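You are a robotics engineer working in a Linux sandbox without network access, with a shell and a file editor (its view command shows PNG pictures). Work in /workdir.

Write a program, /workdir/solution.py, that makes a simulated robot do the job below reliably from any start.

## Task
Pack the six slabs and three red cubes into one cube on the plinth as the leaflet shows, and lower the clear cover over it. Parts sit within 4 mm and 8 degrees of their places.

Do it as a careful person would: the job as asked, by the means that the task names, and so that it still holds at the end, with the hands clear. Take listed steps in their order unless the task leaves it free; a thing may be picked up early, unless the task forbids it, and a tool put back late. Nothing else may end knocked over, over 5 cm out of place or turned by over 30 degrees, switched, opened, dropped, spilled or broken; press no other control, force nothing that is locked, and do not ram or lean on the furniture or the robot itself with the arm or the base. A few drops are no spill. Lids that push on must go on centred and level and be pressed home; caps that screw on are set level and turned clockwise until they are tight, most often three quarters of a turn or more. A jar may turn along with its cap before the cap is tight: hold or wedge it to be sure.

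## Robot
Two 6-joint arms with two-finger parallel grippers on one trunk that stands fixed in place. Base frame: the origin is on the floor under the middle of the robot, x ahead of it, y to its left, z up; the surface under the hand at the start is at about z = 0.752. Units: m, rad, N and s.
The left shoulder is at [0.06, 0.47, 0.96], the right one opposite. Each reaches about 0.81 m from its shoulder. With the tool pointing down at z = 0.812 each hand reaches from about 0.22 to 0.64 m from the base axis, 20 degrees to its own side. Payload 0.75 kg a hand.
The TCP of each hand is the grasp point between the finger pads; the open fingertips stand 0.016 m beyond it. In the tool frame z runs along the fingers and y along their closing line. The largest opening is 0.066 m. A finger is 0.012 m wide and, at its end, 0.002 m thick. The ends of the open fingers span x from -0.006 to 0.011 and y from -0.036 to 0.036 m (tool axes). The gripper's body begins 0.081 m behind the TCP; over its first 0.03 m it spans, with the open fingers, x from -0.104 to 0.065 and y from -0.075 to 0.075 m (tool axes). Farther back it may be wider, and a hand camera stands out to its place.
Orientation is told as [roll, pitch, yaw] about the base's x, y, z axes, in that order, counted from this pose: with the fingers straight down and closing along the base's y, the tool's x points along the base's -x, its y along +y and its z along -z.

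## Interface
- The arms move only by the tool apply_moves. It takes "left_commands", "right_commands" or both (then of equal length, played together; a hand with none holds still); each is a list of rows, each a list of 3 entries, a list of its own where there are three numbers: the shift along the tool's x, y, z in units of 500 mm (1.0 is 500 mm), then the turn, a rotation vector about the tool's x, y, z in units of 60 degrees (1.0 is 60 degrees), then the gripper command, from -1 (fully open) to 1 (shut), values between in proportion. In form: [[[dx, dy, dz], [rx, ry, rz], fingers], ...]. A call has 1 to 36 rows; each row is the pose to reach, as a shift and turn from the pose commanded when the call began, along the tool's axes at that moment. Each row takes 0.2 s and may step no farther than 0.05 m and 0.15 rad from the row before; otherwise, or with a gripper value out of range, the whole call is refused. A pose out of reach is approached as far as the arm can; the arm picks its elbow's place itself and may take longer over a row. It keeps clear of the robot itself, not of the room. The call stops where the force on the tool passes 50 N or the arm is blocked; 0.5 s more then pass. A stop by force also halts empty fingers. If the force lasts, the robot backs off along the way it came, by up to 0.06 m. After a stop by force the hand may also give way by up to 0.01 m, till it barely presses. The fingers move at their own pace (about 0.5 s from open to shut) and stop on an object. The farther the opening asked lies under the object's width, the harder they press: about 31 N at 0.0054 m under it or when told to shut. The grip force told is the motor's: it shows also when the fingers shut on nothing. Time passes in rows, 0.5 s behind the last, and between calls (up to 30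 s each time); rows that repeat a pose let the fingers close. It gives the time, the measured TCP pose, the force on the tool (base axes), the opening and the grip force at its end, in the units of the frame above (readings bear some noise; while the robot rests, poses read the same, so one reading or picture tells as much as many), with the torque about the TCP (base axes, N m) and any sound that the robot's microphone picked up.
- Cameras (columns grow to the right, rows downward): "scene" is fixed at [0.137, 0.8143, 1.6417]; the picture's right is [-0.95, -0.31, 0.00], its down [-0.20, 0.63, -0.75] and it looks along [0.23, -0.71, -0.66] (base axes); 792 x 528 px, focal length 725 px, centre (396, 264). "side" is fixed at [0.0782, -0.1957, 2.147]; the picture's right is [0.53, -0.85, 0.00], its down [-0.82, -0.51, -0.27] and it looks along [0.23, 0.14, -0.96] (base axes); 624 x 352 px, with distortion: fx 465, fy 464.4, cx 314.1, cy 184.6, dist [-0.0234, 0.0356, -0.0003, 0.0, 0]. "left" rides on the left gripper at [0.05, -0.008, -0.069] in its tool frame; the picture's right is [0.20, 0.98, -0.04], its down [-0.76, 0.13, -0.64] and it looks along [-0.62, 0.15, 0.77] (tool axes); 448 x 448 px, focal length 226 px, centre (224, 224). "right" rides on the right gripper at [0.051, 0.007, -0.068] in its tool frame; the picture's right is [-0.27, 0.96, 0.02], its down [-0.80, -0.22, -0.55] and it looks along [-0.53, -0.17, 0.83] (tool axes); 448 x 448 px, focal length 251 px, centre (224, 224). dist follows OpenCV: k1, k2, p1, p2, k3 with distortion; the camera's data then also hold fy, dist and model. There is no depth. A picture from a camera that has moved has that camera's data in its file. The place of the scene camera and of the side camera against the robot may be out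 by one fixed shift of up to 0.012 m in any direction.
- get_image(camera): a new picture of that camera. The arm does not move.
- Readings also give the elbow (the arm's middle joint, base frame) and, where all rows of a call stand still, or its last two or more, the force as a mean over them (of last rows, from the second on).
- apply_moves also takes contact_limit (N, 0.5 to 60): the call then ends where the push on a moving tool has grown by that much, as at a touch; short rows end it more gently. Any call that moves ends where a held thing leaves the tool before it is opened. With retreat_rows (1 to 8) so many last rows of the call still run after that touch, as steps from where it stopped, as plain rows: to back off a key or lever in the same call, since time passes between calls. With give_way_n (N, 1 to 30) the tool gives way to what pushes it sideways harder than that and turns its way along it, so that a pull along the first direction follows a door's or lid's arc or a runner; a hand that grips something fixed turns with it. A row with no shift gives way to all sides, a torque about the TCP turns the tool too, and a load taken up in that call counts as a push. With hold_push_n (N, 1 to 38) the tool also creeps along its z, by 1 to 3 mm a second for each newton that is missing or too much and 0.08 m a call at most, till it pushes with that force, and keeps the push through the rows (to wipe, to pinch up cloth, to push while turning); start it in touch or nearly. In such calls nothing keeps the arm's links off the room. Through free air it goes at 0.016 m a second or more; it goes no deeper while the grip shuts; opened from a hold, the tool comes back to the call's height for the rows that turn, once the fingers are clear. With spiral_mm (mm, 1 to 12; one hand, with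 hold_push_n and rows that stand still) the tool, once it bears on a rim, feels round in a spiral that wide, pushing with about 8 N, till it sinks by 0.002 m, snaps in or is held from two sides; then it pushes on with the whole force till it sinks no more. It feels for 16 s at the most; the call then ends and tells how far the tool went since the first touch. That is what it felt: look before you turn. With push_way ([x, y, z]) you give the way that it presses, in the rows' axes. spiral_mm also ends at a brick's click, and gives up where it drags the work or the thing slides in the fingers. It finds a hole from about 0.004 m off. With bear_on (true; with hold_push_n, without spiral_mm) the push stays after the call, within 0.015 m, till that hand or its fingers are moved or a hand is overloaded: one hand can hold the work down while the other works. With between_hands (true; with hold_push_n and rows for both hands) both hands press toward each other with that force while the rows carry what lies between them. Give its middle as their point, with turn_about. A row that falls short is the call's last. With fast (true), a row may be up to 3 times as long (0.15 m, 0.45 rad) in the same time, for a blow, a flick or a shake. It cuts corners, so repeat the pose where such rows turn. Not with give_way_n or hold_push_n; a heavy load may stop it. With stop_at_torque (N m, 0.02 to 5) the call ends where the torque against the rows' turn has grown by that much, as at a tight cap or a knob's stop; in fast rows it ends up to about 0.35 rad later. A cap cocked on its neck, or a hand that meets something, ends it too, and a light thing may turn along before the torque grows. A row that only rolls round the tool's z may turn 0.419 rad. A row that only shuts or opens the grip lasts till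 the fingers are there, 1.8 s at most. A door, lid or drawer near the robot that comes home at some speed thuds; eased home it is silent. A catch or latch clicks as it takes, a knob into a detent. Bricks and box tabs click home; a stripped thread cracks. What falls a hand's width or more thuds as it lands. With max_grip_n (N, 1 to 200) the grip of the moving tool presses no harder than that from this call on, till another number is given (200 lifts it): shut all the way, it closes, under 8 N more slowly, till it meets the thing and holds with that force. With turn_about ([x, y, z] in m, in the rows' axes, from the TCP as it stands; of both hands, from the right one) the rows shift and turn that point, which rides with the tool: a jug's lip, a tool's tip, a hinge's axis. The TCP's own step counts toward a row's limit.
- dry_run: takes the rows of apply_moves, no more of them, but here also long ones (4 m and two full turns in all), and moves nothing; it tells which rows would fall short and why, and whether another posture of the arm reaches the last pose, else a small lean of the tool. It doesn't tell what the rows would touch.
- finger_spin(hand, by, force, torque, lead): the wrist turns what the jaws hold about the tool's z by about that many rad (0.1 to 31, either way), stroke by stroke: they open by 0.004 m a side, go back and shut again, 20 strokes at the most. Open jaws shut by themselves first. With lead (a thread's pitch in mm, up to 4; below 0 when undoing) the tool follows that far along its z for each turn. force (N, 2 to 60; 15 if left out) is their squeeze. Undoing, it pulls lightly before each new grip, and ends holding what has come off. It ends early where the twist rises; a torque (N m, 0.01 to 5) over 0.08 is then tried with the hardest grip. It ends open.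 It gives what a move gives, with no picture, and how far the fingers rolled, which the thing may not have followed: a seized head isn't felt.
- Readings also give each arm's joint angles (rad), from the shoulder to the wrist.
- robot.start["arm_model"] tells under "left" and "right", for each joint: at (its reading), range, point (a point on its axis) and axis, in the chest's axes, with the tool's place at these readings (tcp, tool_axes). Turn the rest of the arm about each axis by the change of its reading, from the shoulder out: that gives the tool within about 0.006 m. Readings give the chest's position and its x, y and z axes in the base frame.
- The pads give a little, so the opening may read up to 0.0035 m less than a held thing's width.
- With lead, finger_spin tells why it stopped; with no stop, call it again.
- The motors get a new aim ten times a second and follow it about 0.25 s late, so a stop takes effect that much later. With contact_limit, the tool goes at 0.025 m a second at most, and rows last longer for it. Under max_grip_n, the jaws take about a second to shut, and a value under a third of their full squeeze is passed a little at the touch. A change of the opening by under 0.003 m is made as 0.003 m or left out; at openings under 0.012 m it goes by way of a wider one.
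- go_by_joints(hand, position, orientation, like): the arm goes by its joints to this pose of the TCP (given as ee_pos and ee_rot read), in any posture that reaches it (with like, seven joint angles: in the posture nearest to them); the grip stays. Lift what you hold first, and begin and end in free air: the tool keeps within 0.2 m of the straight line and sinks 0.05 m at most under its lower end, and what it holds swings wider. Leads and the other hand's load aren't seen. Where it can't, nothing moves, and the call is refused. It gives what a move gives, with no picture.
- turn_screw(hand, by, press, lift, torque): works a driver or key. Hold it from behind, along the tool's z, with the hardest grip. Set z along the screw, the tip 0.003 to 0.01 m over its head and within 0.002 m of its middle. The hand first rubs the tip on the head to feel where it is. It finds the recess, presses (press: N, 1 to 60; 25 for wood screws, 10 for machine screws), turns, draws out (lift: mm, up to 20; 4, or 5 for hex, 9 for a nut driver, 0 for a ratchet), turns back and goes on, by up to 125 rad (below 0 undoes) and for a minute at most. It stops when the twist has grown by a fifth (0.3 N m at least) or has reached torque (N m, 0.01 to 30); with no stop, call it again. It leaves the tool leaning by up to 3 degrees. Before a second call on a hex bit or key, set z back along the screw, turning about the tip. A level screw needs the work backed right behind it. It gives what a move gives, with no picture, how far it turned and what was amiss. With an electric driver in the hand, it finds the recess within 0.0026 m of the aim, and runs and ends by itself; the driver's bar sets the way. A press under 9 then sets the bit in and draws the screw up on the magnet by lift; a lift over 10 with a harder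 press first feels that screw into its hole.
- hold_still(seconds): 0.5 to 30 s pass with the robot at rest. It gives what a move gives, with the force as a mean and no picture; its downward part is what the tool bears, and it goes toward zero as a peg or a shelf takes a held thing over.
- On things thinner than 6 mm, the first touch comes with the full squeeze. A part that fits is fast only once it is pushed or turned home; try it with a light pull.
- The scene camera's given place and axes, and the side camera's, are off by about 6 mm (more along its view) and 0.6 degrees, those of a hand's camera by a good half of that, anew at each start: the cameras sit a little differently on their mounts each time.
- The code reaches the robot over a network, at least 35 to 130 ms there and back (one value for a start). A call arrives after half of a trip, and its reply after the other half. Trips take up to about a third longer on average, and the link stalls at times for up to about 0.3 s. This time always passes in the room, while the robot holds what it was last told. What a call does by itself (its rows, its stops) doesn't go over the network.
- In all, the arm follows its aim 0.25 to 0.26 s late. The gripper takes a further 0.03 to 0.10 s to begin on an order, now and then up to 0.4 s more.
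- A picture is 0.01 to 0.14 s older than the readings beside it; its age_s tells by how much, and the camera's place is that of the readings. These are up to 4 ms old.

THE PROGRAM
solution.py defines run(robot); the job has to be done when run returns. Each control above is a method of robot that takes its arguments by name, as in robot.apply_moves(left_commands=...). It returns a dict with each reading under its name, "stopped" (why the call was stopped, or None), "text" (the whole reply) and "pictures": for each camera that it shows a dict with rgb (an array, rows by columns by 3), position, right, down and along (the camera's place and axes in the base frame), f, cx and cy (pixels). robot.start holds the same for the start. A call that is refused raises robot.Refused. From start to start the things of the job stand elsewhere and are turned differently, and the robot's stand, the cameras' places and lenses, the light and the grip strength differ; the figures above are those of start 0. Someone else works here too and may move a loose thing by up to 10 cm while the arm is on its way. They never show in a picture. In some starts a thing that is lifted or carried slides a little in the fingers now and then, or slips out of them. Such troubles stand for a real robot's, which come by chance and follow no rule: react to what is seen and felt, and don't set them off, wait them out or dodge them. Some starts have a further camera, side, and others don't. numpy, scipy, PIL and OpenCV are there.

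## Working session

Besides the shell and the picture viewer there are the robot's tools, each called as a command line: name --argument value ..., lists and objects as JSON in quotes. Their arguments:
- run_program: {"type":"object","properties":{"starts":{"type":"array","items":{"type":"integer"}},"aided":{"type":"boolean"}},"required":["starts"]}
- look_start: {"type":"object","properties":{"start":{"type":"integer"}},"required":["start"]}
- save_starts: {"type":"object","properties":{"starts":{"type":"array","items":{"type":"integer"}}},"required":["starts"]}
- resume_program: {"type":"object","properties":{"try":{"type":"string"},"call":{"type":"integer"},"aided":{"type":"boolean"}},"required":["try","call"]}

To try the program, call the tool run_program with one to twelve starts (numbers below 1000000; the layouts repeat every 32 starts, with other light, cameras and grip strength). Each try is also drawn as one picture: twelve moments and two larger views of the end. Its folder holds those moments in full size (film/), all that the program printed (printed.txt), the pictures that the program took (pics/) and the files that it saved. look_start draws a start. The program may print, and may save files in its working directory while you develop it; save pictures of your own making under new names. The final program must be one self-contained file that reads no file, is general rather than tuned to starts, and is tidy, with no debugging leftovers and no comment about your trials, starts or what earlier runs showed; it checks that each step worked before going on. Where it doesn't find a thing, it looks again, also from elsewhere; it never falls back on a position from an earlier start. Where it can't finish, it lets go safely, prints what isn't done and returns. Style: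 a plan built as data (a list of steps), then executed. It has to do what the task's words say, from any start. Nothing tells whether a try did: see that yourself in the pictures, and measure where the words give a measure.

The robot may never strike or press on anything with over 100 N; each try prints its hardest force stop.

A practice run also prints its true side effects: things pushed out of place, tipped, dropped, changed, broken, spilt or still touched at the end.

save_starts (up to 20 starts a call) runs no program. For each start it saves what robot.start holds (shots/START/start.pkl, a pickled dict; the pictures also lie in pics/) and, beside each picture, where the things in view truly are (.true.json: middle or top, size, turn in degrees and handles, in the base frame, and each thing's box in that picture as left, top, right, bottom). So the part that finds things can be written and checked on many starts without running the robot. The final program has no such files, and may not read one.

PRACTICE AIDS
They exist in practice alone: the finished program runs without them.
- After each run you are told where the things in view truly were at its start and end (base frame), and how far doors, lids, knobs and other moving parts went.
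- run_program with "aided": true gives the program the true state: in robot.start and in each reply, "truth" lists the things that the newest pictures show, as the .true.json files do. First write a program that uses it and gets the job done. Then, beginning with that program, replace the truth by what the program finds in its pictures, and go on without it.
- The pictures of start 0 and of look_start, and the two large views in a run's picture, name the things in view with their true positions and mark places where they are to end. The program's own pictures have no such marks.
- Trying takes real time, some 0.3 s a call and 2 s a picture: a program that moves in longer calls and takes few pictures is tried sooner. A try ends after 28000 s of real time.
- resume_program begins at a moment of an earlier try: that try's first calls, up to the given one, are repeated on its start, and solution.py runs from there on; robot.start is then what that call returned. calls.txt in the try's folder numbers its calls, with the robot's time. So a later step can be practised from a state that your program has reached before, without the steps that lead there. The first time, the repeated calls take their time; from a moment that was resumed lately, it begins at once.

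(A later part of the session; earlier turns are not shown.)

View /workdir/tmp/a.png

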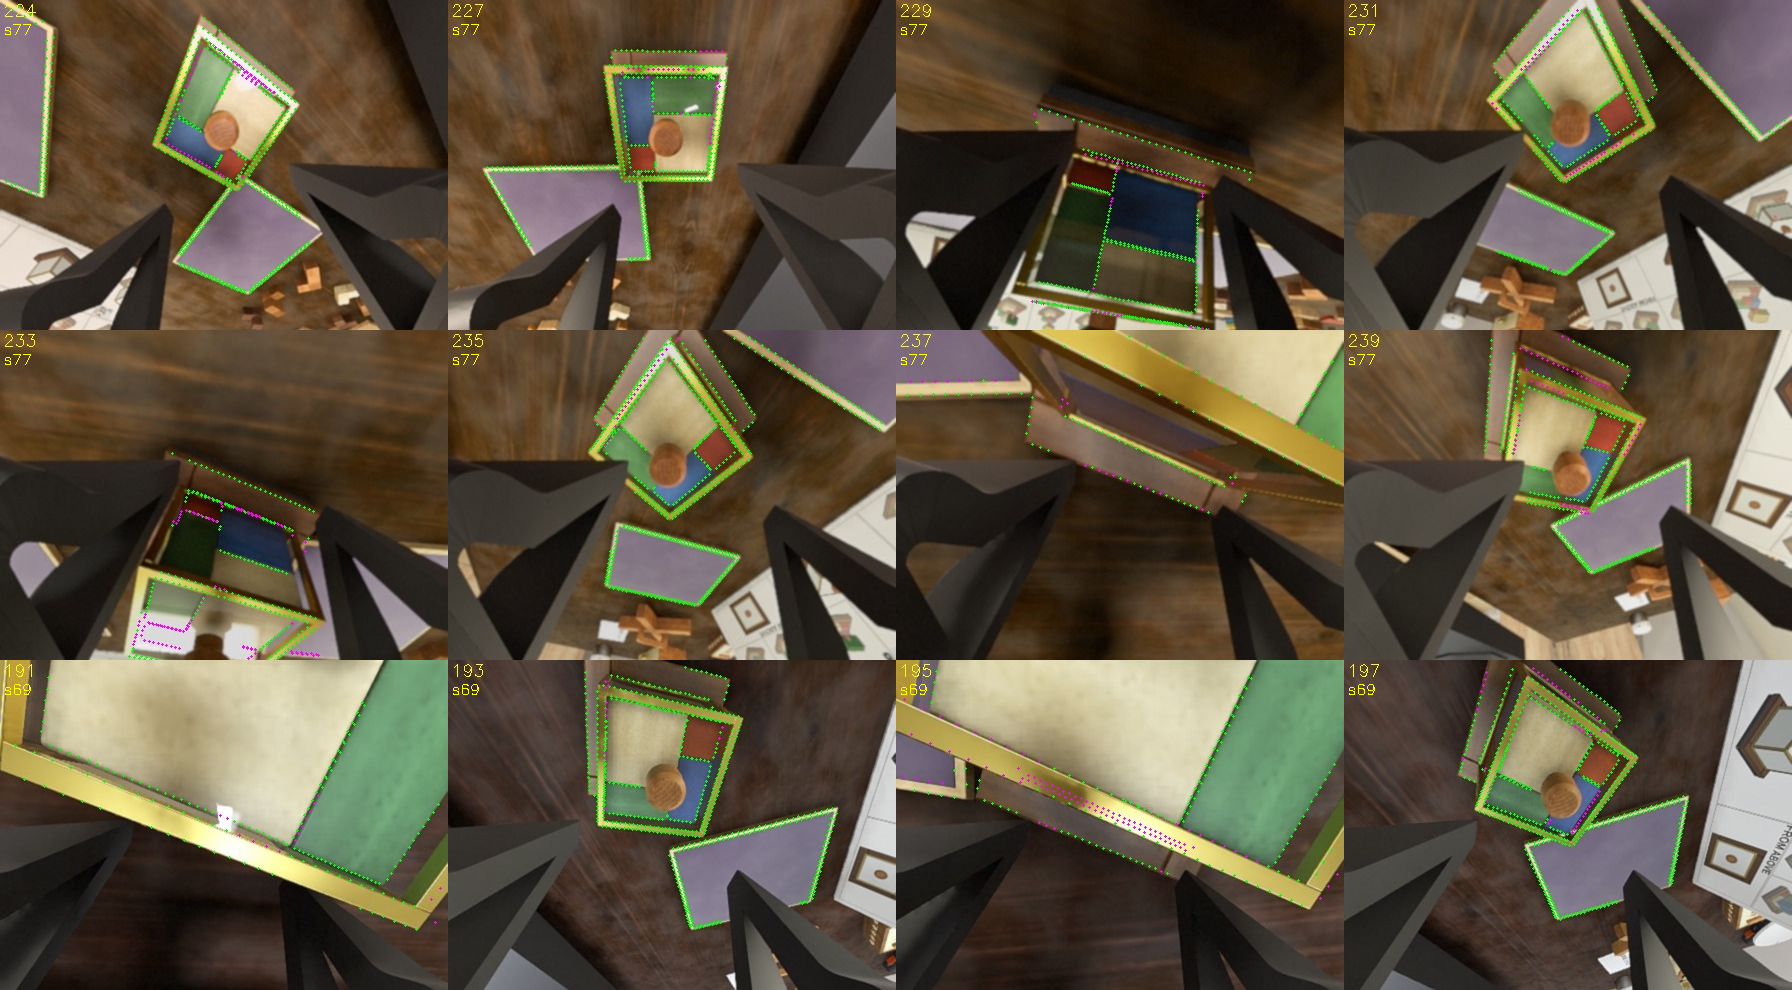

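```bash
cd /workdir && cat src/a_geometry.py src/b_belief.py
```

```text
"""Packs the block cube on its plinth as the leaflet shows and lowers the cover over it.

The hand cameras follow the edges of all things of the job, and one Kalman filter holds their
poses together with the errors of the arms. The plinth is drawn into easy reach of both hands,
packed step by step, covered and pushed back. Each step is looked at before the next begins.
"""
import itertools
from collections import namedtuple

import cv2
import numpy as np
from scipy.linalg import block_diag
from scipy.spatial.transform import Rotation

MM = 0.001
DEG = np.pi / 180
X, Y, Z = np.eye(3)
FINGERS_DOWN = np.diag([-1.0, 1.0, -1.0])
inverse = np.linalg.inv
norm = np.linalg.norm


class Setback(Exception):
    """A move did not have the wanted result; the step may be tried again."""


class Parting(Setback):
    """The robot stopped a move because a thing that touched the fingers has left them."""


# ---------------------------------------------------------------------------------- geometry

def rotation(vector):
    return cv2.Rodrigues(np.asarray(vector, float))[0]


def pose(position=(0, 0, 0), axes=np.eye(3)):
    matrix = np.eye(4)
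    matrix[:3, :3], matrix[:3, 3] = axes, position
    return matrix


def carry(matrix, points):
    """Points given in a pose's own frame, in the frame that the pose is given in."""
    return np.asarray(points) @ matrix[:3, :3].T + matrix[:3, 3]


def moved(matrix, shift=(0, 0, 0), turn=(0, 0, 0)):
    """The pose shifted, and turned about its own origin."""
    return pose(matrix[:3, 3] + shift, rotation(turn) @ matrix[:3, :3])


def twist(start, end):
    """The shift and the turn, six numbers, that lead from one pose to another."""
    turn = Rotation.from_matrix(end[:3, :3] @ start[:3, :3].T).as_rotvec()
    return np.r_[end[:3, 3] - start[:3, 3], turn]


def unit(vectors):
    return vectors / np.maximum(norm(vectors, axis=-1, keepdims=True), 1e-12)


def heading_of(vector):
    return np.arctan2(vector[1], vector[0])


def grid(*values):
    return np.stack(np.meshgrid(*values, indexing="ij"), -1).reshape(-1, len(values))


def box_distance(points, half):
    """Signed distance of points from a box about the origin."""
    beyond = np.abs(points) - half
    return norm(np.maximum(beyond, 0), axis=-1) + np.minimum(beyond.max(-1), 0)


# ------------------------------------------------------------------------------------ shapes
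# The kit's proportions; its true size is one common factor, which is measured.

CELL = 24 * MM
PLAY = 0.2 * MM
PLINTH_HALF, PLINTH_HEIGHT = 55 * MM, 24 * MM
RECESS_HALF, RIM_HEIGHT = 36.4 * MM, 4 * MM
COVER_HALF, COVER_HEIGHT, COVER_TRIM = 41.6 * MM, 75.2 * MM, 4 * MM
KNOB_RADIUS, KNOB_TOP = 11.8 * MM, 101.2 * MM
BOARD_HALF, BOARD_BORDER = np.array([85, 98, 5.4]) * MM, 5 * MM
FINGERTIP, PAD_MIDDLE, PAD_HALF, WIDEST = 15.5 * MM, 3.7 * MM, 5 * MM, 66 * MM
FLARE = {-1: 0.35, 1: 0.22}  # how a finger widens behind its tip, toward the tool's -x and +x

LIGHT, DARK, RED, GREEN, BLUE, GOLD = CONTRAST_BITS = 1 << np.arange(6)
HUES = {"red": RED, "green": GREEN, "blue": BLUE, "cream": GOLD}

# An edge joins two faces, which leave it along "wing" and "other". "contrast" holds the ways in
# which its first face may stand out. A faint edge counts only while its second face, which is
# "depth" wide, is seen broadly enough to part it from the next edge.
Edge = namedtuple("Edge", "start end wing other contrast bevel depth", defaults=(0, 1e3))
Shape = namedtuple("Shape", "edges solids half")


def shape(edges, solids, half):
    return Shape(Edge(*map(np.array, zip(*edges))), np.reshape(solids, (-1, 2, 3)), np.array(half))


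def box_between(corner, opposite):
    """A box as its middle and its half sizes."""
    return (corner + opposite) / 2, abs(corner - opposite) / 2


def sides(half):
    """For each side of a rectangle: its outward direction and its two ends."""
    for out, along in ((X, Y), (Y, X), (-X, Y), (-Y, X)):
        yield out, (out - along) * half, (out + along) * half


def block_shape(colour, cells):
    half = np.array(cells) * CELL / 2 - PLAY * (X + Y)
    bright, up, bevel = HUES[colour] | LIGHT, half * Z, 0.5 * MM
    edges = []
    for out, a, b in sides(half):
        edges.append(Edge(a + up, b + up, -out, -Z, bright, bevel))
        edges.append(Edge(a - up, b - up, -out, Z, bright | DARK, bevel, 2 * half[2]))
    for corner in grid((-1, 1), (-1, 1), (0,)):
        edges.append(Edge(corner * half - up, corner * half + up, -corner * X, -corner * Y,
                          bright | DARK, bevel))
    return shape(edges, [(np.zeros(3), half)], half)


def plinth_shape():
    half = np.array([PLINTH_HALF, PLINTH_HALF, PLINTH_HEIGHT / 2])
    top, floor, bevel = half * Z, (half[2] - RIM_HEIGHT) * Z, 0.7 * MM
    edges, solids = [], [(-RIM_HEIGHT / 2 * Z, half - RIM_HEIGHT / 2 * Z)]
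    for (out, a, b), (_, c, d) in zip(sides(PLINTH_HALF), sides(RECESS_HALF)):
        edges.append(Edge(a + top, b + top, -out, -Z, LIGHT, bevel))
        edges.append(Edge(c + top, d + top, out, -Z, LIGHT | DARK | RED | GREEN, bevel))
        solids.append(box_between(a + top, d + floor))
    return shape(edges, solids, half)


def board_shape():
    top, edges = BOARD_HALF * Z, []
    for (out, a, b), (_, c, d) in zip(sides(BOARD_HALF), sides(BOARD_HALF - BOARD_BORDER)):
        edges.append(Edge(a + top, b + top, -out, -Z, LIGHT, 0.7 * MM))
        edges.append(Edge(c + top, d + top, out, out, LIGHT))
    return shape(edges, [(np.zeros(3), BOARD_HALF)], BOARD_HALF)


def cover_shape():
    """The gold trim round the top and the foot. The walls mirror so much that they hide things."""
    half = np.array([COVER_HALF, COVER_HALF, COVER_HEIGHT / 2])
    knob = np.array([KNOB_RADIUS, KNOB_RADIUS, (KNOB_TOP - COVER_HEIGHT) / 2])
    top, foot = half * Z, (COVER_TRIM - half[2]) * Z
    edges, solids = [], [(top + knob * Z, knob)]
    for level, inset, wing, other in ((top, 0, -1, -Z), (top, COVER_TRIM, 1, -Z),
                                      (foot, -0.6 * MM, -1, -Z), (foot, 1.4 * MM, 1, Z)):
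        for out, a, b in sides(COVER_HALF - inset):
            edges.append(Edge(a + level, b + level, wing * out, other, GOLD | LIGHT))
    solids += [box_between(a + top, b - top - 3 * MM * out) for out, a, b in sides(COVER_HALF)]
    return shape(edges, solids, half)


def finger_shape(opening):
    """The straight edges near the fingertips, in the tool's frame."""
    ends = np.array([(-0.9, 0, 16), (-14.8, 3.75, -24), (0, 0, 15.1), (8, 0, 15.1),
                     (8.8, 1, 16), (14.4, 13.5, -12)]) * MM
    edges = []
    for side in (-1, 1):
        a, b, c, d, e, f = ends * (1, side, 1) + (side * opening / 2 - 0.5 * MM) * Y
        edges += [Edge(a, b, X, X, DARK), Edge(c, d, -Z, -Z, DARK), Edge(e, f, -X, -X, DARK)]
    return shape(edges, [], np.zeros(3))


def finger_points(opening, side, depths):
    """Points on the surface of one finger, at these distances behind its tip."""
    across, out, depth = grid((-1, -0.5, 0, 0.5, 1), (0, 1), depths).T
    half_width = PAD_HALF + np.where(across > 0, FLARE[1], FLARE[-1]) * depth
    thickness = 1.5 * MM + 0.45 * depth
    return np.c_[PAD_MIDDLE + across * half_width, side * (opening / 2 + out * thickness),
                 FINGERTIP - depth]


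STANDING, LYING = (2, 1, 2), (2, 2, 1)
FORMS = {"board": [board_shape()], "plinth": [plinth_shape()], "cover": [cover_shape()],
         "red": [block_shape("red", (1, 1, 1))],
         "green": [block_shape("green", STANDING), block_shape("green", LYING)],
         "blue": [block_shape("blue", STANDING), block_shape("blue", LYING)],
         "cream": [block_shape("cream", LYING), block_shape("cream", STANDING)]}
KIT = {"blue": 2, "green": 2, "plinth": 1, "cover": 1, "cream": 2, "red": 3, "board": 2}
FLAT = ("board", "plinth")
TABLE_GUESS = 0.752
ROBOT_PLATE = np.array([(0, 0, 0.7), (0.175, 0.7, 0.139)])
WORK_AREA = np.array([(0.2, -0.5), (0.72, 0.55)])


# ------------------------------------------------------------------------------------ belief

def spread(across, up, tilt, turn):
    """The covariance of a pose, from deviations in mm and degrees."""
    return np.diag([across * MM, across * MM, up * MM, tilt * DEG, tilt * DEG, turn * DEG]) ** 2


# How a thing may move: in any way, flat on what bears it, or hardly at all.
LOOSE, LEVEL, WEDGED = spread(1, 0.7, 1, 1.5), spread(1, 0.02, 0.02, 0.8), spread(0.1, 0.02, 0.02, 0.1)


def screw_map(frame):
    """Takes a shift and turn in a frame's axes to a twist about the base's origin."""
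    axes = frame[:3, :3]
    return np.block([[axes, np.cross(frame[:3, 3], axes.T).T], [0 * axes, axes]])


class Belief:
    """A Kalman filter over the errors of all uncertain values and frames."""

    def __init__(self):
        self.items, self.cov = [], np.zeros((0, 0))

    def add(self, item, cov):
        start = len(self.cov)
        self.items.append(item)
        self.cov = block_diag(self.cov, cov)
        return slice(start, len(self.cov))

    def state(self):
        return [item.value for item in self.items], self.cov.copy()

    def restore(self, state):
        self.cov = state[1].copy()
        for item, value in zip(self.items, state[0]):
            item.value = value

    def correct(self, change):
        for item in self.items:
            item.correct(change[item.span])

    def solve(self, rows, misses, weights):
        """The change that these measurements ask for, and the covariance after them."""
        weighted = rows.T * weights
        cov = np.linalg.solve(np.eye(len(self.cov)) + self.cov @ (weighted @ rows), self.cov)
        return cov @ (weighted @ misses), (cov + cov.T) / 2


class Value:
    def __init__(self, belief, value, cov):
        self.belief, self.value = belief, value
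        self.span = belief.add(self, cov)

    def correct(self, change):
        self.value = self.value + change

    def rows(self):
        return np.eye(len(self.belief.cov))[self.span]

    def cov(self):
        return self.belief.cov[self.span, self.span]

    def widened(self, cov):
        """A covariance of this value as one of the whole state."""
        return self.rows().T @ cov @ self.rows()

    def loosen(self, cov):
        self.belief.cov += self.widened(cov)

    def reset(self, value, cov, memory=0.0):
        """Begins anew at this value; "memory" is the share of the old error that stays."""
        self.value = value
        self.belief.cov[self.span] *= memory
        self.belief.cov[:, self.span] *= memory
        self.loosen(cov)

    def pin(self, indices, misses, deviations):
        """Takes in that some entries are known to be off by these amounts."""
        change, self.belief.cov = self.belief.solve(
            self.rows()[indices], np.array(misses), np.array(deviations) ** -2.0)
        self.belief.correct(change)


class Frame(Value):
    """An uncertain pose within a parent frame."""

    def __init__(self, belief, parent, value, cov):
        super().__init__(belief, value, cov)
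        self.parent = parent

    def correct(self, change):
        self.value = moved(self.value, change[:3], change[3:])

    def ground(self):
        return self.parent.place() if self.parent else np.eye(4)

    def place(self):
        return self.ground() @ self.value

    def lever(self):
        return screw_map(self.ground() @ pose(self.value[:3, 3]))

    def motion(self):
        """How the frame moves with each entry of the filter's state."""
        return self.lever() @ self.rows() + (self.parent.motion() if self.parent else 0)

    def attach(self, parent):
        """From now on the frame moves with this parent."""
        relative = self.motion() - parent.motion()
        self.value, self.parent = inverse(parent.place()) @ self.place(), parent
        step = np.eye(len(self.belief.cov))
        step[self.span] = np.linalg.solve(self.lever(), relative)
        self.belief.cov = step @ self.belief.cov @ step.T


class Body(Frame):
    """A thing of the job. Its frame lies in its middle."""

    def __init__(self, kind, parent, form, size):
        super().__init__(parent.belief, parent, np.eye(4), np.zeros((6, 6)))
        self.kind, self.shape, self.size = kind, form, size
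        self.known, self.seen_from, self.missed, self.hues = False, [], 0, {}
        self.freedom = self.full_freedom = LEVEL if kind in FLAT else LOOSE

    def half(self):
        return self.shape.half * self.size.value

    def wander(self, amount):
        """The covariance of a move by about so many mm and degrees."""
        return amount ** 2 * self.freedom

    def upright(self, form):
        """Names the axes anew after the body was turned over into this shape."""
        turn = max(fitting_turns(self, form), key=lambda turn: self.place()[2, :3] @ turn[2])
        self.value, self.shape = self.value @ pose(axes=turn.T), form

    def corners(self):
        return grid((-1, 1), (-1, 1), (-1, 1)) * self.half()


class Linkage(Value):
    """An arm's six joints; the uncertain value is what their readings are off by."""

    JOINTS = [0, 1, 3, 4, 5, 6]

    def __init__(self, belief, start, side):
        super().__init__(belief, np.zeros(6), np.diag([0.6, 0.7, 1.0, 1.5, 2.0, 2.5]) ** 2 * DEG ** 2)
        model = start["arm_model"][side]
        chest = pose(start["chest position"], np.transpose(start["chest axes"]))
        self.zero, self.limits, points, axes = (
            np.array(model[name])[self.JOINTS] for name in ("at", "range", "point", "axis"))
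        self.points, self.axes = carry(chest, points), unit(axes @ chest[:3, :3].T)
        self.tcp = chest @ pose(model["tcp"], Rotation.from_matrix(model["tool_axes"]).as_matrix().T)
        self.angles = self.zero

    def forward(self, angles):
        """The tool's pose, and each joint's twist about the base's origin."""
        link, points, axes = np.eye(4), [], []
        for point, axis, turn in zip(self.points, self.axes, angles - self.zero):
            points.append(carry(link, point))
            axes.append(link[:3, :3] @ axis)
            turned = rotation(axis * turn)
            link = link @ pose(point - turned @ point, turned)
        return link @ self.tcp, np.c_[np.cross(points, axes), axes].T

    def backward(self, goal, angles):
        """The angles near the given ones that bring the tool to the goal, or None."""
        for _ in range(25):
            tool, screws = self.forward(angles)
            miss = twist(tool, goal)
            if norm(miss) < 1e-6:
                return angles
            step = np.linalg.solve(screws, screw_map(pose(tool[:3, 3])) @ miss)
            angles = angles + step * min(1, 0.5 / np.abs(step).max())
        return None

    def place(self):
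        return self.forward(self.angles + self.value)[0]

    def motion(self):
        return self.forward(self.angles + self.value)[1] @ self.rows()


class Hand:
    """What is known of one hand: where its tool and its camera are and how wide it is open."""

    SLACK = spread(1.2, 1.2, 0.5, 0.4)
    JITTER = spread(0.35, 0.35, 0.12, 0.12)

    def __init__(self, belief, start, side):
        self.side = side
        self.linkage = Linkage(belief, start, side)
        self.tool = Frame(belief, self.linkage, np.eye(4), self.SLACK)
        self.bracket = inverse(self.told(start)) @ camera_pose(start["pictures"][side])
        self.depthwise = np.r_[self.bracket[:3, 2] * 4.5 * MM, 0, 0, 0]
        self.camera = Frame(belief, self.tool, self.bracket,
                            spread(2.5, 2.5, 0.25, 0.25) + np.outer(self.depthwise, self.depthwise))
        self.opening = start[side + "_grip_width"]
        self.fingers = Body("fingers", self.tool, None, Value(belief, np.ones(3), np.zeros((3, 3))))

    def told(self, reading):
        """The tool's pose as a reading tells it."""
        axes = Rotation.from_euler("xyz", reading[self.side + "_ee_rot"]).as_matrix()
        return pose(reading[self.side + "_ee_pos"], axes @ FINGERS_DOWN)

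    def follow(self, told, near=None):
        """Takes in a new told pose. The farther the arm went, the more its slack has changed."""
        angles = self.linkage.backward(told, self.linkage.angles if near is None else near)
        travel = norm((angles - self.linkage.angles) * (5, 5, 4, 2, 2, 1.2))
        memory = np.exp(-travel)
        slack = memory * twist(np.eye(4), self.tool.value)
        self.tool.reset(moved(np.eye(4), slack[:3], slack[3:]),
                        (1 - memory ** 2) * self.SLACK + min(1, 0.1 + 30 * travel) * self.JITTER, memory)
        self.linkage.angles = angles


def camera_pose(picture):
    axes = np.transpose([picture["right"], picture["down"], picture["along"]])
    return pose(picture["position"], Rotation.from_matrix(axes).as_matrix())
```

```bash
cd /workdir && cat src/f_job.py
```

```text
# --------------------------------------------------------------------------------------- job

# A part's place is given by its lowest cell and its cells along x, y and z. It goes there by a
# "way" of offsets from that place, each with a tolerance (mm): down beside its neighbours, then
# over to them. The fingers reach "depth" down its sides.
Part = namedtuple("Part", "colour corner cells depth way")

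LEAFLET = [
    Part("cream", (1, 0, 0), (2, 2, 1), 14, ((-3, 3, 8, 1.5), (-3, 3, 0, 3), (1, -1, 0, 3))),
    Part("red", (0, 0, 0), (1, 1, 1), 13, ((-4, 3, 9, 2), (1.5, 3, 7, 1.2), (1.5, 3, 0, 3), (0.5, -1, 0, 3))),
    Part("red", (1, 1, 1), (1, 1, 1), 14, ((-0.7, 0.7, 3, 3), (-0.7, 0.7, 1, 0.9))),
    Part("green", (1, 2, 0), (2, 1, 2), 16, ((-3, 5, 9, 2), (-3, -1.5, 7, 1.2), (-3, -1.5, 0, 3), (1, -0.5, 0, 3))),
    Part("blue", (0, 1, 0), (1, 2, 2), 16, ((-5, 4, 9, 2), (1.5, -1.5, 7, 1.4), (1.5, -1.5, 0, 3))),
    Part("cream", (0, 1, 2), (2, 2, 1), 14, ((0.5, -0.5, 3, 3), (0.5, -0.5, 1, 0.9))),
    Part("green", (0, 0, 1), (2, 1, 2), 16, ((0.5, -5, 18, 2), (0.5, -4, 3, 3), (0.5, -0.3, 1, 0.9))),
    Part("blue", (2, 0, 1), (1, 2, 2), 16, ((5, -4, 18, 2), (4, -3, 3, 3), (0.4, -0.4, 1, 0.9))),
    Part("red", (2, 2, 2), (1, 1, 1), 7, ((4, 4, 13.5, 3), (0.5, 0.5, 13.5, 0.9))),
]
UPPER = [part for part in LEAFLET if part.corner[2] + part.cells[2] == 3]
CORE = LEAFLET[2]  # hidden and shut in by the others in the end
NEARLY = (11 * MM, 18 * DEG)  # a part no farther than this from its place can be pushed home

# Pushes for the covered plinth, the best first: length, height on the cover, greatest slant.
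STRETCHES = np.array([(60, 12, 28), (25, 12, 28), (20, 24, 28),
                      (25, 12, 45), (20, 24, 45), (15, 38, 45)]) * (MM, MM, DEG)


class Job(Worker):
    def __init__(self, robot):
        super().__init__(robot)
        self.plinth, self.cover = self.scene.plinth, self.scene.cover
        self.origin, self.nudged = None, []
        self.calibrated = self.drawn = self.closed = self.centred = False

    def survey(self):
        if not self.calibrated:
            for arm in self.arms:
                arm.go_by_joints(arm.rest)
            for arm in self.arms:
                self.use(arm)
                self.calibrate()
                for x, y, distance, heading in ((0.46, 0.2, 0.34, 30), (0.54, 0.14, 0.27, -40), (0.53, 0.27, 0.27, 100),
                                                (0.38, 0.27, 0.28, 20), (0.39, 0.12, 0.28, 10), (0.42, 0.01, 0.28, 40)):
                    self.look_at(np.array([x, y * arm.sign, self.floor()]), distance, heading * DEG)
            self.calibrated = True
        self.find_all()
        self.search("board")
        self.origin = self.plinth.place()

    def surveyed(self):
        return self.origin is not None

    def calibrate(self):
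        """Finds how the hand's camera sits from where it sees the fingers, against the leaflet.

        A glint on a finger can mislead, so the fit that suits most of the pictures is kept.
        """
        arm, shots, results = self.arm, [], []
        for yaw, roll, opening in ((22, 0, 0.4), (12, 30, 0.55), (5, 0, 0.7), (12, -30, 0.85), (12, 0, 1)):
            ahead = rotation(-yaw * DEG * arm.sign * Z) @ rotation(-35 * DEG * Y) @ rotation(roll * DEG * Z)
            arm.move(pose((0.52, 0.1 * arm.sign - 0.04, self.floor() + 0.21), ahead @ FINGERS_DOWN))
            arm.set_opening(opening * WIDEST)
            shots.append((finger_shape(arm.opening), View(self.picture(), arm)))
        before = self.belief.state()
        for first, depth in itertools.product(range(len(shots)), (-2, -1, 0, 1, 2)):
            arm.camera.correct(depth * arm.depthwise)
            merit = 0
            for arm.fingers.shape, view in shots[first:] + shots[:first]:
                state = self.belief.state()
                match, = self.scene.match(view, [arm.fingers])
                merit += match.found
                if match.found < 0.82:
                    self.belief.restore(state)
            results.append((merit, self.belief.state()))
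            self.belief.restore(before)
        self.belief.restore(max(results, key=lambda result: result[0])[1])
        trace("calibrate", arm, results)

    def slide_route(self, prices):
        """The plinth's best way, by two straight legs, to a place; "prices" rates the places."""
        place, step = self.plinth.place(), 6 * MM
        rim = np.vstack([np.linspace(a, b, 12) for _, a, b in sides(self.plinth.half())]) - 6 * MM * Z
        shifts = grid(np.arange(-45, 46), np.arange(-25, 26), (0,)) * step
        rooms = self.scene.clearance(carry(place, rim) + shifts[:, None], [self.plinth] + self.on_plinth())
        tolls = (np.maximum(10 * MM - rooms, 0) / (5 * MM)).reshape(91, 51) ** 2
        ends = prices(place[:3, 3] + shifts) + (np.maximum(0.02 - rooms, 0) / 0.01) ** 2
        routes = []
        for index in np.argsort(ends + 5 * norm(shifts, axis=1))[:40]:
            bends = np.vstack([shifts[index], shifts[::3]])
            ways = np.concatenate([np.linspace(0 * bends, bends, 15), np.linspace(bends, shifts[index], 15)])
            cells = np.int32(np.round(ways / step))
            legs = np.repeat([norm(bends, axis=1), norm(bends - shifts[index], axis=1)], 15, 0) / 15
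            costs = (legs * (5 + 30 * tolls[cells[..., 0] + 45, cells[..., 1] + 25])).sum(0) + ends[index]
            costs[0] -= 0.05
            routes.append((costs.min(), [bends[costs.argmin()], shifts[index]]))
        return [moved(place, shift) for shift in min(routes, key=lambda route: route[0])[1]]

    def on_plinth(self):
        inward = inverse(self.plinth.place())
        return [body for body in self.scene.known() if body.kind not in FLAT and body is not self.held
                and (abs(inward @ body.place())[:2, 3] < self.plinth.half()[:2] + 8 * MM).all()]

    def draw_plinth(self):
        """Slides the plinth, held by its rim, to where both hands can work on it upright."""
        def prices(spots):
            reach = np.max([norm((spots - arm.shoulder)[:, :2], axis=1) + 0.015 * arm.sign for arm in self.arms], 0)
            return (np.maximum(reach - 0.545, 0) / 0.015) ** 2 + (np.maximum(0.345 - spots[:, 0], 0) / 0.018) ** 2

        self.inspect(self.plinth)
        self.find_all()
        for body in self.on_plinth():
            self.set_aside(body)
        route = self.slide_route(prices)
        trace("route", route)
        stops = [inverse(self.table.place()) @ moved(start, share * (end - start)[:3, 3])
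                 for start, end in zip([self.plinth.place()] + route, route) for share in (0.33, 0.67, 1)]
        seats = [(stop, 60 * norm(stop - stops[-1])) for stop in stops]
        grip = self.choose([self.plinth], lambda _: seats, self.table, RIM_HEIGHT)
        if not grip:
            return self.make_room([self.plinth])
        self.take(grip)
        self.look()
        way = [*itertools.takewhile(lambda stop: stop is not grip.seat, stops), grip.seat]
        self.arm.move(*(self.table.place() @ stop @ inverse(self.plinth.value) for stop in way), step=8 * MM)
        self.look()
        self.let_go(self.table)
        self.plinth.pin([2, 3, 4], twist(self.plinth.value, grip.seat)[2:5], [0.3 * MM, 0.1 * DEG, 0.1 * DEG])
        self.drawn = self.inspect(self.plinth) and norm(twist(self.plinth.place(), route[-1])[:2]) < 15 * MM

    def plinth_drawn(self):
        return self.drawn

    def make_room(self, bodies):
        """Sets aside the loose thing that is nearest to one of these bodies."""
        def distance(other):
            return min(norm((other.place() - body.place())[:2, 3]) - body.half()[0] - other.half()[0]
                       for body in bodies)

        loose = [body for body in self.scene.known() if body.kind not in FLAT and body not in bodies + self.on_plinth()]
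        if not any(self.set_aside(body) for body in sorted(loose, key=distance) if distance(body) < 0.05):
            raise Setback(f"there is no way to take the {bodies[0].kind} thing")

    def seat(self, part):
        """The pose of a part's place, in the plinth's frame."""
        middle = (np.array(part.corner) + np.array(part.cells) / 2 - (1.5, 1.5, 0)) * CELL
        middle[2] += PLINTH_HEIGHT / 2 - RIM_HEIGHT
        return pose(middle * self.scene.size.value, rotation(90 * DEG * Z * (part.cells[0] < part.cells[1])))

    def misfit(self, body, seat):
        """The shift and turn from a seat on the plinth to a body, in the plinth's axes."""
        place, form = inverse(self.plinth.place()) @ body.place(), FORMS[body.kind][0]
        return min((twist(seat @ pose(axes=turn), place) for turn in fitting_turns(body, form)), key=norm)

    def occupant(self, part, shift=3.5 * MM, turn=6.5 * DEG):
        """The body that is in a part's place, within these limits, or None."""
        for body in self.on_plinth():
            if body.kind == part.colour and body.missed < 2:
                miss = self.misfit(body, self.seat(part))
                if norm(miss[:3]) < shift and norm(miss[3:]) < turn:
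                    return body
        return None

    def packed(self, part):
        """Once the cube is whole, a part that stands out a little is left to be squared up."""
        return (self.closed or bool(self.occupant(part))
                or all(self.occupant(other, 6 * MM, 9 * DEG) for other in LEAFLET))

    def audit(self, body):
        """Looks anew at all that is on the plinth, and notes which parts lie flat or are wedged."""
        for other in self.on_plinth():
            other.attach(self.plinth)
            other.loosen(other.wander(0.7))
        self.plinth.loosen(self.plinth.wander(1))
        self.inspect(body, 3, carry(self.plinth.place(), (0.02 + 0.004 * len(self.on_plinth())) * Z))
        occupants = {part: self.occupant(part, *NEARLY) for part in LEAFLET}
        for part, other in occupants.items():
            if other and other.freedom is LOOSE:
                miss = self.misfit(other, self.seat(part))
                if part.corner[2] or abs(miss[2]) < 1.8 * MM and norm(miss[3:5]) * other.half()[0] < 1.2 * MM:
                    other.pin([2, 3, 4], -miss[2:5], [0.4 * MM, 0.3 * DEG, 0.3 * DEG])
                    other.freedom = LEVEL
        lowest = {part: other for part, other in occupants.items()
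                  if other and other.freedom is not LOOSE and part.corner[2] == 0}
        full = sum(part.cells[0] * part.cells[1] for part in lowest if self.packed(part)) == 9
        for part, other in lowest.items():
            if full and other.freedom is LEVEL:
                other.loosen(other.wander(0.5))
                other.pin([0, 1, 5], -self.misfit(other, self.seat(part))[[0, 1, 5]], [0.5 * MM, 0.5 * MM, 0.5 * DEG])
            other.freedom = WEDGED if full else LEVEL
        if all(occupants.values()):
            occupants[CORE].reset(self.seat(CORE), WEDGED)
        trace("audit", self)

    def nudge(self, part, axis):
        """Pushes a part along one of the plinth's axes into its place; tells if there was a way to."""
        body = self.occupant(part, *NEARLY)
        miss = self.misfit(body, self.seat(part))
        self.nudged.append((part, axis))
        shift = np.eye(3)[axis] * (np.copysign(0.2 * MM, miss[axis]) - miss[axis])
        if not self.shove(body, self.plinth.place() @ moved(body.value, shift, -miss[3:]), 15 * MM, body):
            return False
        self.audit(body)
        return True

    def pack(self, part):
        """Puts a part in its place, or does the next thing that this needs."""
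        def seats(body):
            return [(self.seat(part) @ pose(axes=turn), 0)
                    for turn in fitting_turns(body, FORMS[part.colour][0]) if turn[2, 2] == 1]

        self.find_all()
        earlier = [self.occupant(other) for other in LEAFLET[:LEAFLET.index(part)]]
        if not all(earlier) or self.packed(part):
            return
        near = self.occupant(part, *NEARLY)
        if near and near.freedom is LEVEL:
            axis = abs(self.misfit(near, self.seat(part))[:2]).argmax()
            if any(self.nudge(*push) for push in self.bulges() + [(part, axis)]):
                return
        strays = sorted(set(self.on_plinth()) - set(earlier), key=lambda body: -body.place()[2, 3])
        spare = strays or [body for body in self.scene.known(part.colour) if body not in earlier]
        grip = None
        if len(strays) < 2 and spare[0].kind == part.colour:
            grip = self.choose(spare, seats, self.plinth, part.depth * MM, (part.way[-1][2] + 2) * MM)
        if not grip:
            return any(self.set_aside(body) for body in spare) or self.make_room(spare)
        self.take(grip)
        tops = [(inverse(self.plinth.place()) @ body.place())[2, 3] + body.half()[2] for body in earlier]
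        foot = self.seat(part)[2, 3] - grip.body.half()[2]
        clear = max(max(tops + [0]) - foot, 8 * MM) / MM + 7
        if not self.place(grip.seat, self.plinth, [(*part.way[0][:2], clear, 1.5), *part.way]):
            raise Setback("the part caught on something")
        if part.corner[2] == 0:
            self.arm.sink(2.5 * MM)
        self.let_go(self.plinth)
        grip.body.correct(np.r_[-part.way[-1][2] * MM * Z, 0, 0, 0])
        self.audit(grip.body)

    def bulges(self):
        """The upper parts that stand out of the cube, the worst first, each with the axis."""
        found = {}
        for part, axis in itertools.product(UPPER, (0, 1)):
            if body := self.occupant(part, *NEARLY):
                corners = carry(inverse(self.plinth.place()) @ body.place(), body.corners())
                allowed = (1.9 + 0.3 * self.nudged.count((part, axis)) ** 3) * MM
                found[part, axis] = abs(corners[:, axis]).max() - 1.5 * CELL * self.scene.size.value[0] - allowed
        return [push for push in sorted(found, key=found.get, reverse=True) if found[push] > 0]

    def square_up(self):
        self.nudge(*self.bulges()[0])

    def squared(self):
        return self.closed or not self.bulges()

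    def cover_seat(self):
        return pose((PLINTH_HEIGHT + COVER_HEIGHT) / 2 * Z * self.scene.size.value)

    def lower_cover(self):
        self.closed = False
        self.find_all()
        if not all(map(self.packed, LEAFLET)):
            return
        parts = {part: self.occupant(part, *NEARLY) for part in LEAFLET}
        corners = np.vstack([carry(body.value, body.corners()) for body in parts.values()])
        middle = (corners.min(0) + corners.max(0)) / 2
        seats = [(self.cover_seat() @ pose(axes=turn), 0) for turn in fitting_turns(self.cover, self.cover.shape)]
        grip = self.choose([self.cover], lambda _: seats, self.plinth, 14 * MM)
        if not grip:
            return self.set_aside(self.cover) or self.make_room([self.cover])
        self.take(grip)
        top = (3 * CELL - RIM_HEIGHT) * self.scene.size.value[2] / MM
        entry = [(*middle[:2] / MM, top + rise, tolerance)
                 for rise, tolerance in ((21, 2), (8, 3), (4, 0.9), (0, 0.99), (-4, 0.99))]
        way = entry + [(*middle[:2] / MM / 2, top - 22, 1.5), (0, 0, 15, 1.5), (0, 0, 0.5, 1.6)]
        if not any(self.place(grip.seat, self.plinth, way) for _ in range(2)):
            raise Setback("the cover caught on something")
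        self.arm.sink(2.5 * MM)
        self.let_go(self.plinth)
        self.sighted.clear()
        self.audit(self.cover)
        for part in UPPER:
            parts[part].missed += 2 * (parts[part] not in self.sighted)
        self.closed = self.cover_sits(5 * MM) and all(map(self.packed, LEAFLET))
        self.centred = self.cover_sits(1.8 * MM)

    def cover_sits(self, shift):
        miss = self.misfit(self.cover, self.cover_seat())
        return not self.cover.missed and norm(miss[:2]) < shift and abs(miss[2]) < 3 * MM and norm(miss[3:]) < 5 * DEG

    def covered(self):
        return self.closed and self.cover_sits(7 * MM)

    def return_plinth(self):
        """Pushes the plinth one stretch of the way back. Pushed at its foot, the cover holds the parts flush."""
        self.search("plinth")
        route = self.slide_route(lambda spots: (norm(spots[:, :2] - self.origin[:2, 3], axis=1) / 0.03) ** 8)
        bend, end = ((goal - self.plinth.place())[:3, 3] for goal in route)
        shift = bend if norm(bend) > 0.015 else end
        turn = np.clip(twist(self.plinth.place(), self.origin)[5], -5 * DEG, 5 * DEG)
        self.centred = False
        for length, height, slant in STRETCHES:
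            goal = moved(resting(self.cover), unit(shift) * min(length, norm(shift)), turn * Z)
            if self.shove(self.cover, goal, height, self.plinth, slant):
                self.cover.loosen(self.cover.wander(2))
                return self.audit(self.cover)
        raise Setback("there is no room to push the plinth")

    def plinth_returned(self):
        if not self.surveyed():
            return False
        miss = twist(self.plinth.place(), self.origin)
        return norm(miss[:2]) < 0.038 and abs(miss[5]) < 28 * DEG

    def centre_cover(self):
        miss = self.misfit(self.cover, self.cover_seat())
        seat = moved(self.cover.value, -miss[:3], -miss[3:])
        grip = self.choose([self.cover], lambda _: [(seat, 0)], self.plinth, 14 * MM)
        if not grip:
            raise Setback("the cover's knob is out of reach")
        self.take(grip)
        self.steer(lambda: self.plinth.place() @ seat @ inverse(self.cover.value), self.cover.value[:3, 3], 1 * MM)
        self.let_go(self.plinth)
        self.audit(self.cover)
        self.centred = self.cover_sits(2.3 * MM)

    def cover_centred(self):
        return self.centred

    def recover(self):
        """After a setback: frees the hand and sees what became of the work."""
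        if self.held:
            self.free_hand()
        if self.drawn and self.search("plinth") and self.on_plinth():
            self.audit(self.plinth)

    def withdraw(self):
        if self.held:
            self.free_hand()
        self.use(None)


# A step is given up after so many "tries". If it is "vital", the job then ends.
Step = namedtuple("Step", "name action done details tries vital", defaults=((), 7, True))

PLAN = [
    Step("find the things of the job", Job.survey, Job.surveyed, tries=3),
    Step("draw the plinth into reach", Job.draw_plinth, Job.plinth_drawn, vital=False),
    *(Step(f"pack the {part.colour} part at cell {part.corner}", Job.pack, Job.packed, (part,)) for part in LEAFLET),
    Step("square up the cube", Job.square_up, Job.squared, tries=16, vital=False),
    Step("lower the cover over the cube", Job.lower_cover, Job.covered),
    Step("push the plinth back to where it stood", Job.return_plinth, Job.plinth_returned, tries=9, vital=False),
    Step("centre the cover", Job.centre_cover, Job.cover_centred, tries=3, vital=False),
]


def run(robot):
    """Always works at the first step that is not done, so that what came undone is mended."""
    job, tries, upset = Job(robot), {step: step.tries for step in PLAN}, False

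    def undone():
        return [step for step in PLAN if not step.done(job, *step.details)]

    while (step := next((step for step in undone() if tries[step] or step.vital), None)) and tries[step]:
        tries[step] -= 1
        trace("step", job, step)
        try:
            if upset:
                job.recover()
            upset = False
            if not step.done(job, *step.details):
                step.action(job, *step.details)
        except (Setback, robot.Refused) as setback:
            print(f"Setback in '{step.name}': {setback}")
            upset = True
    left = [step.name for step in undone()]
    try:
        job.withdraw()
    except (Setback, robot.Refused):
        left.append("take the hands clear")
    print("Not done: " + "; ".join(left) if left else "The cube is packed and covered.")
```

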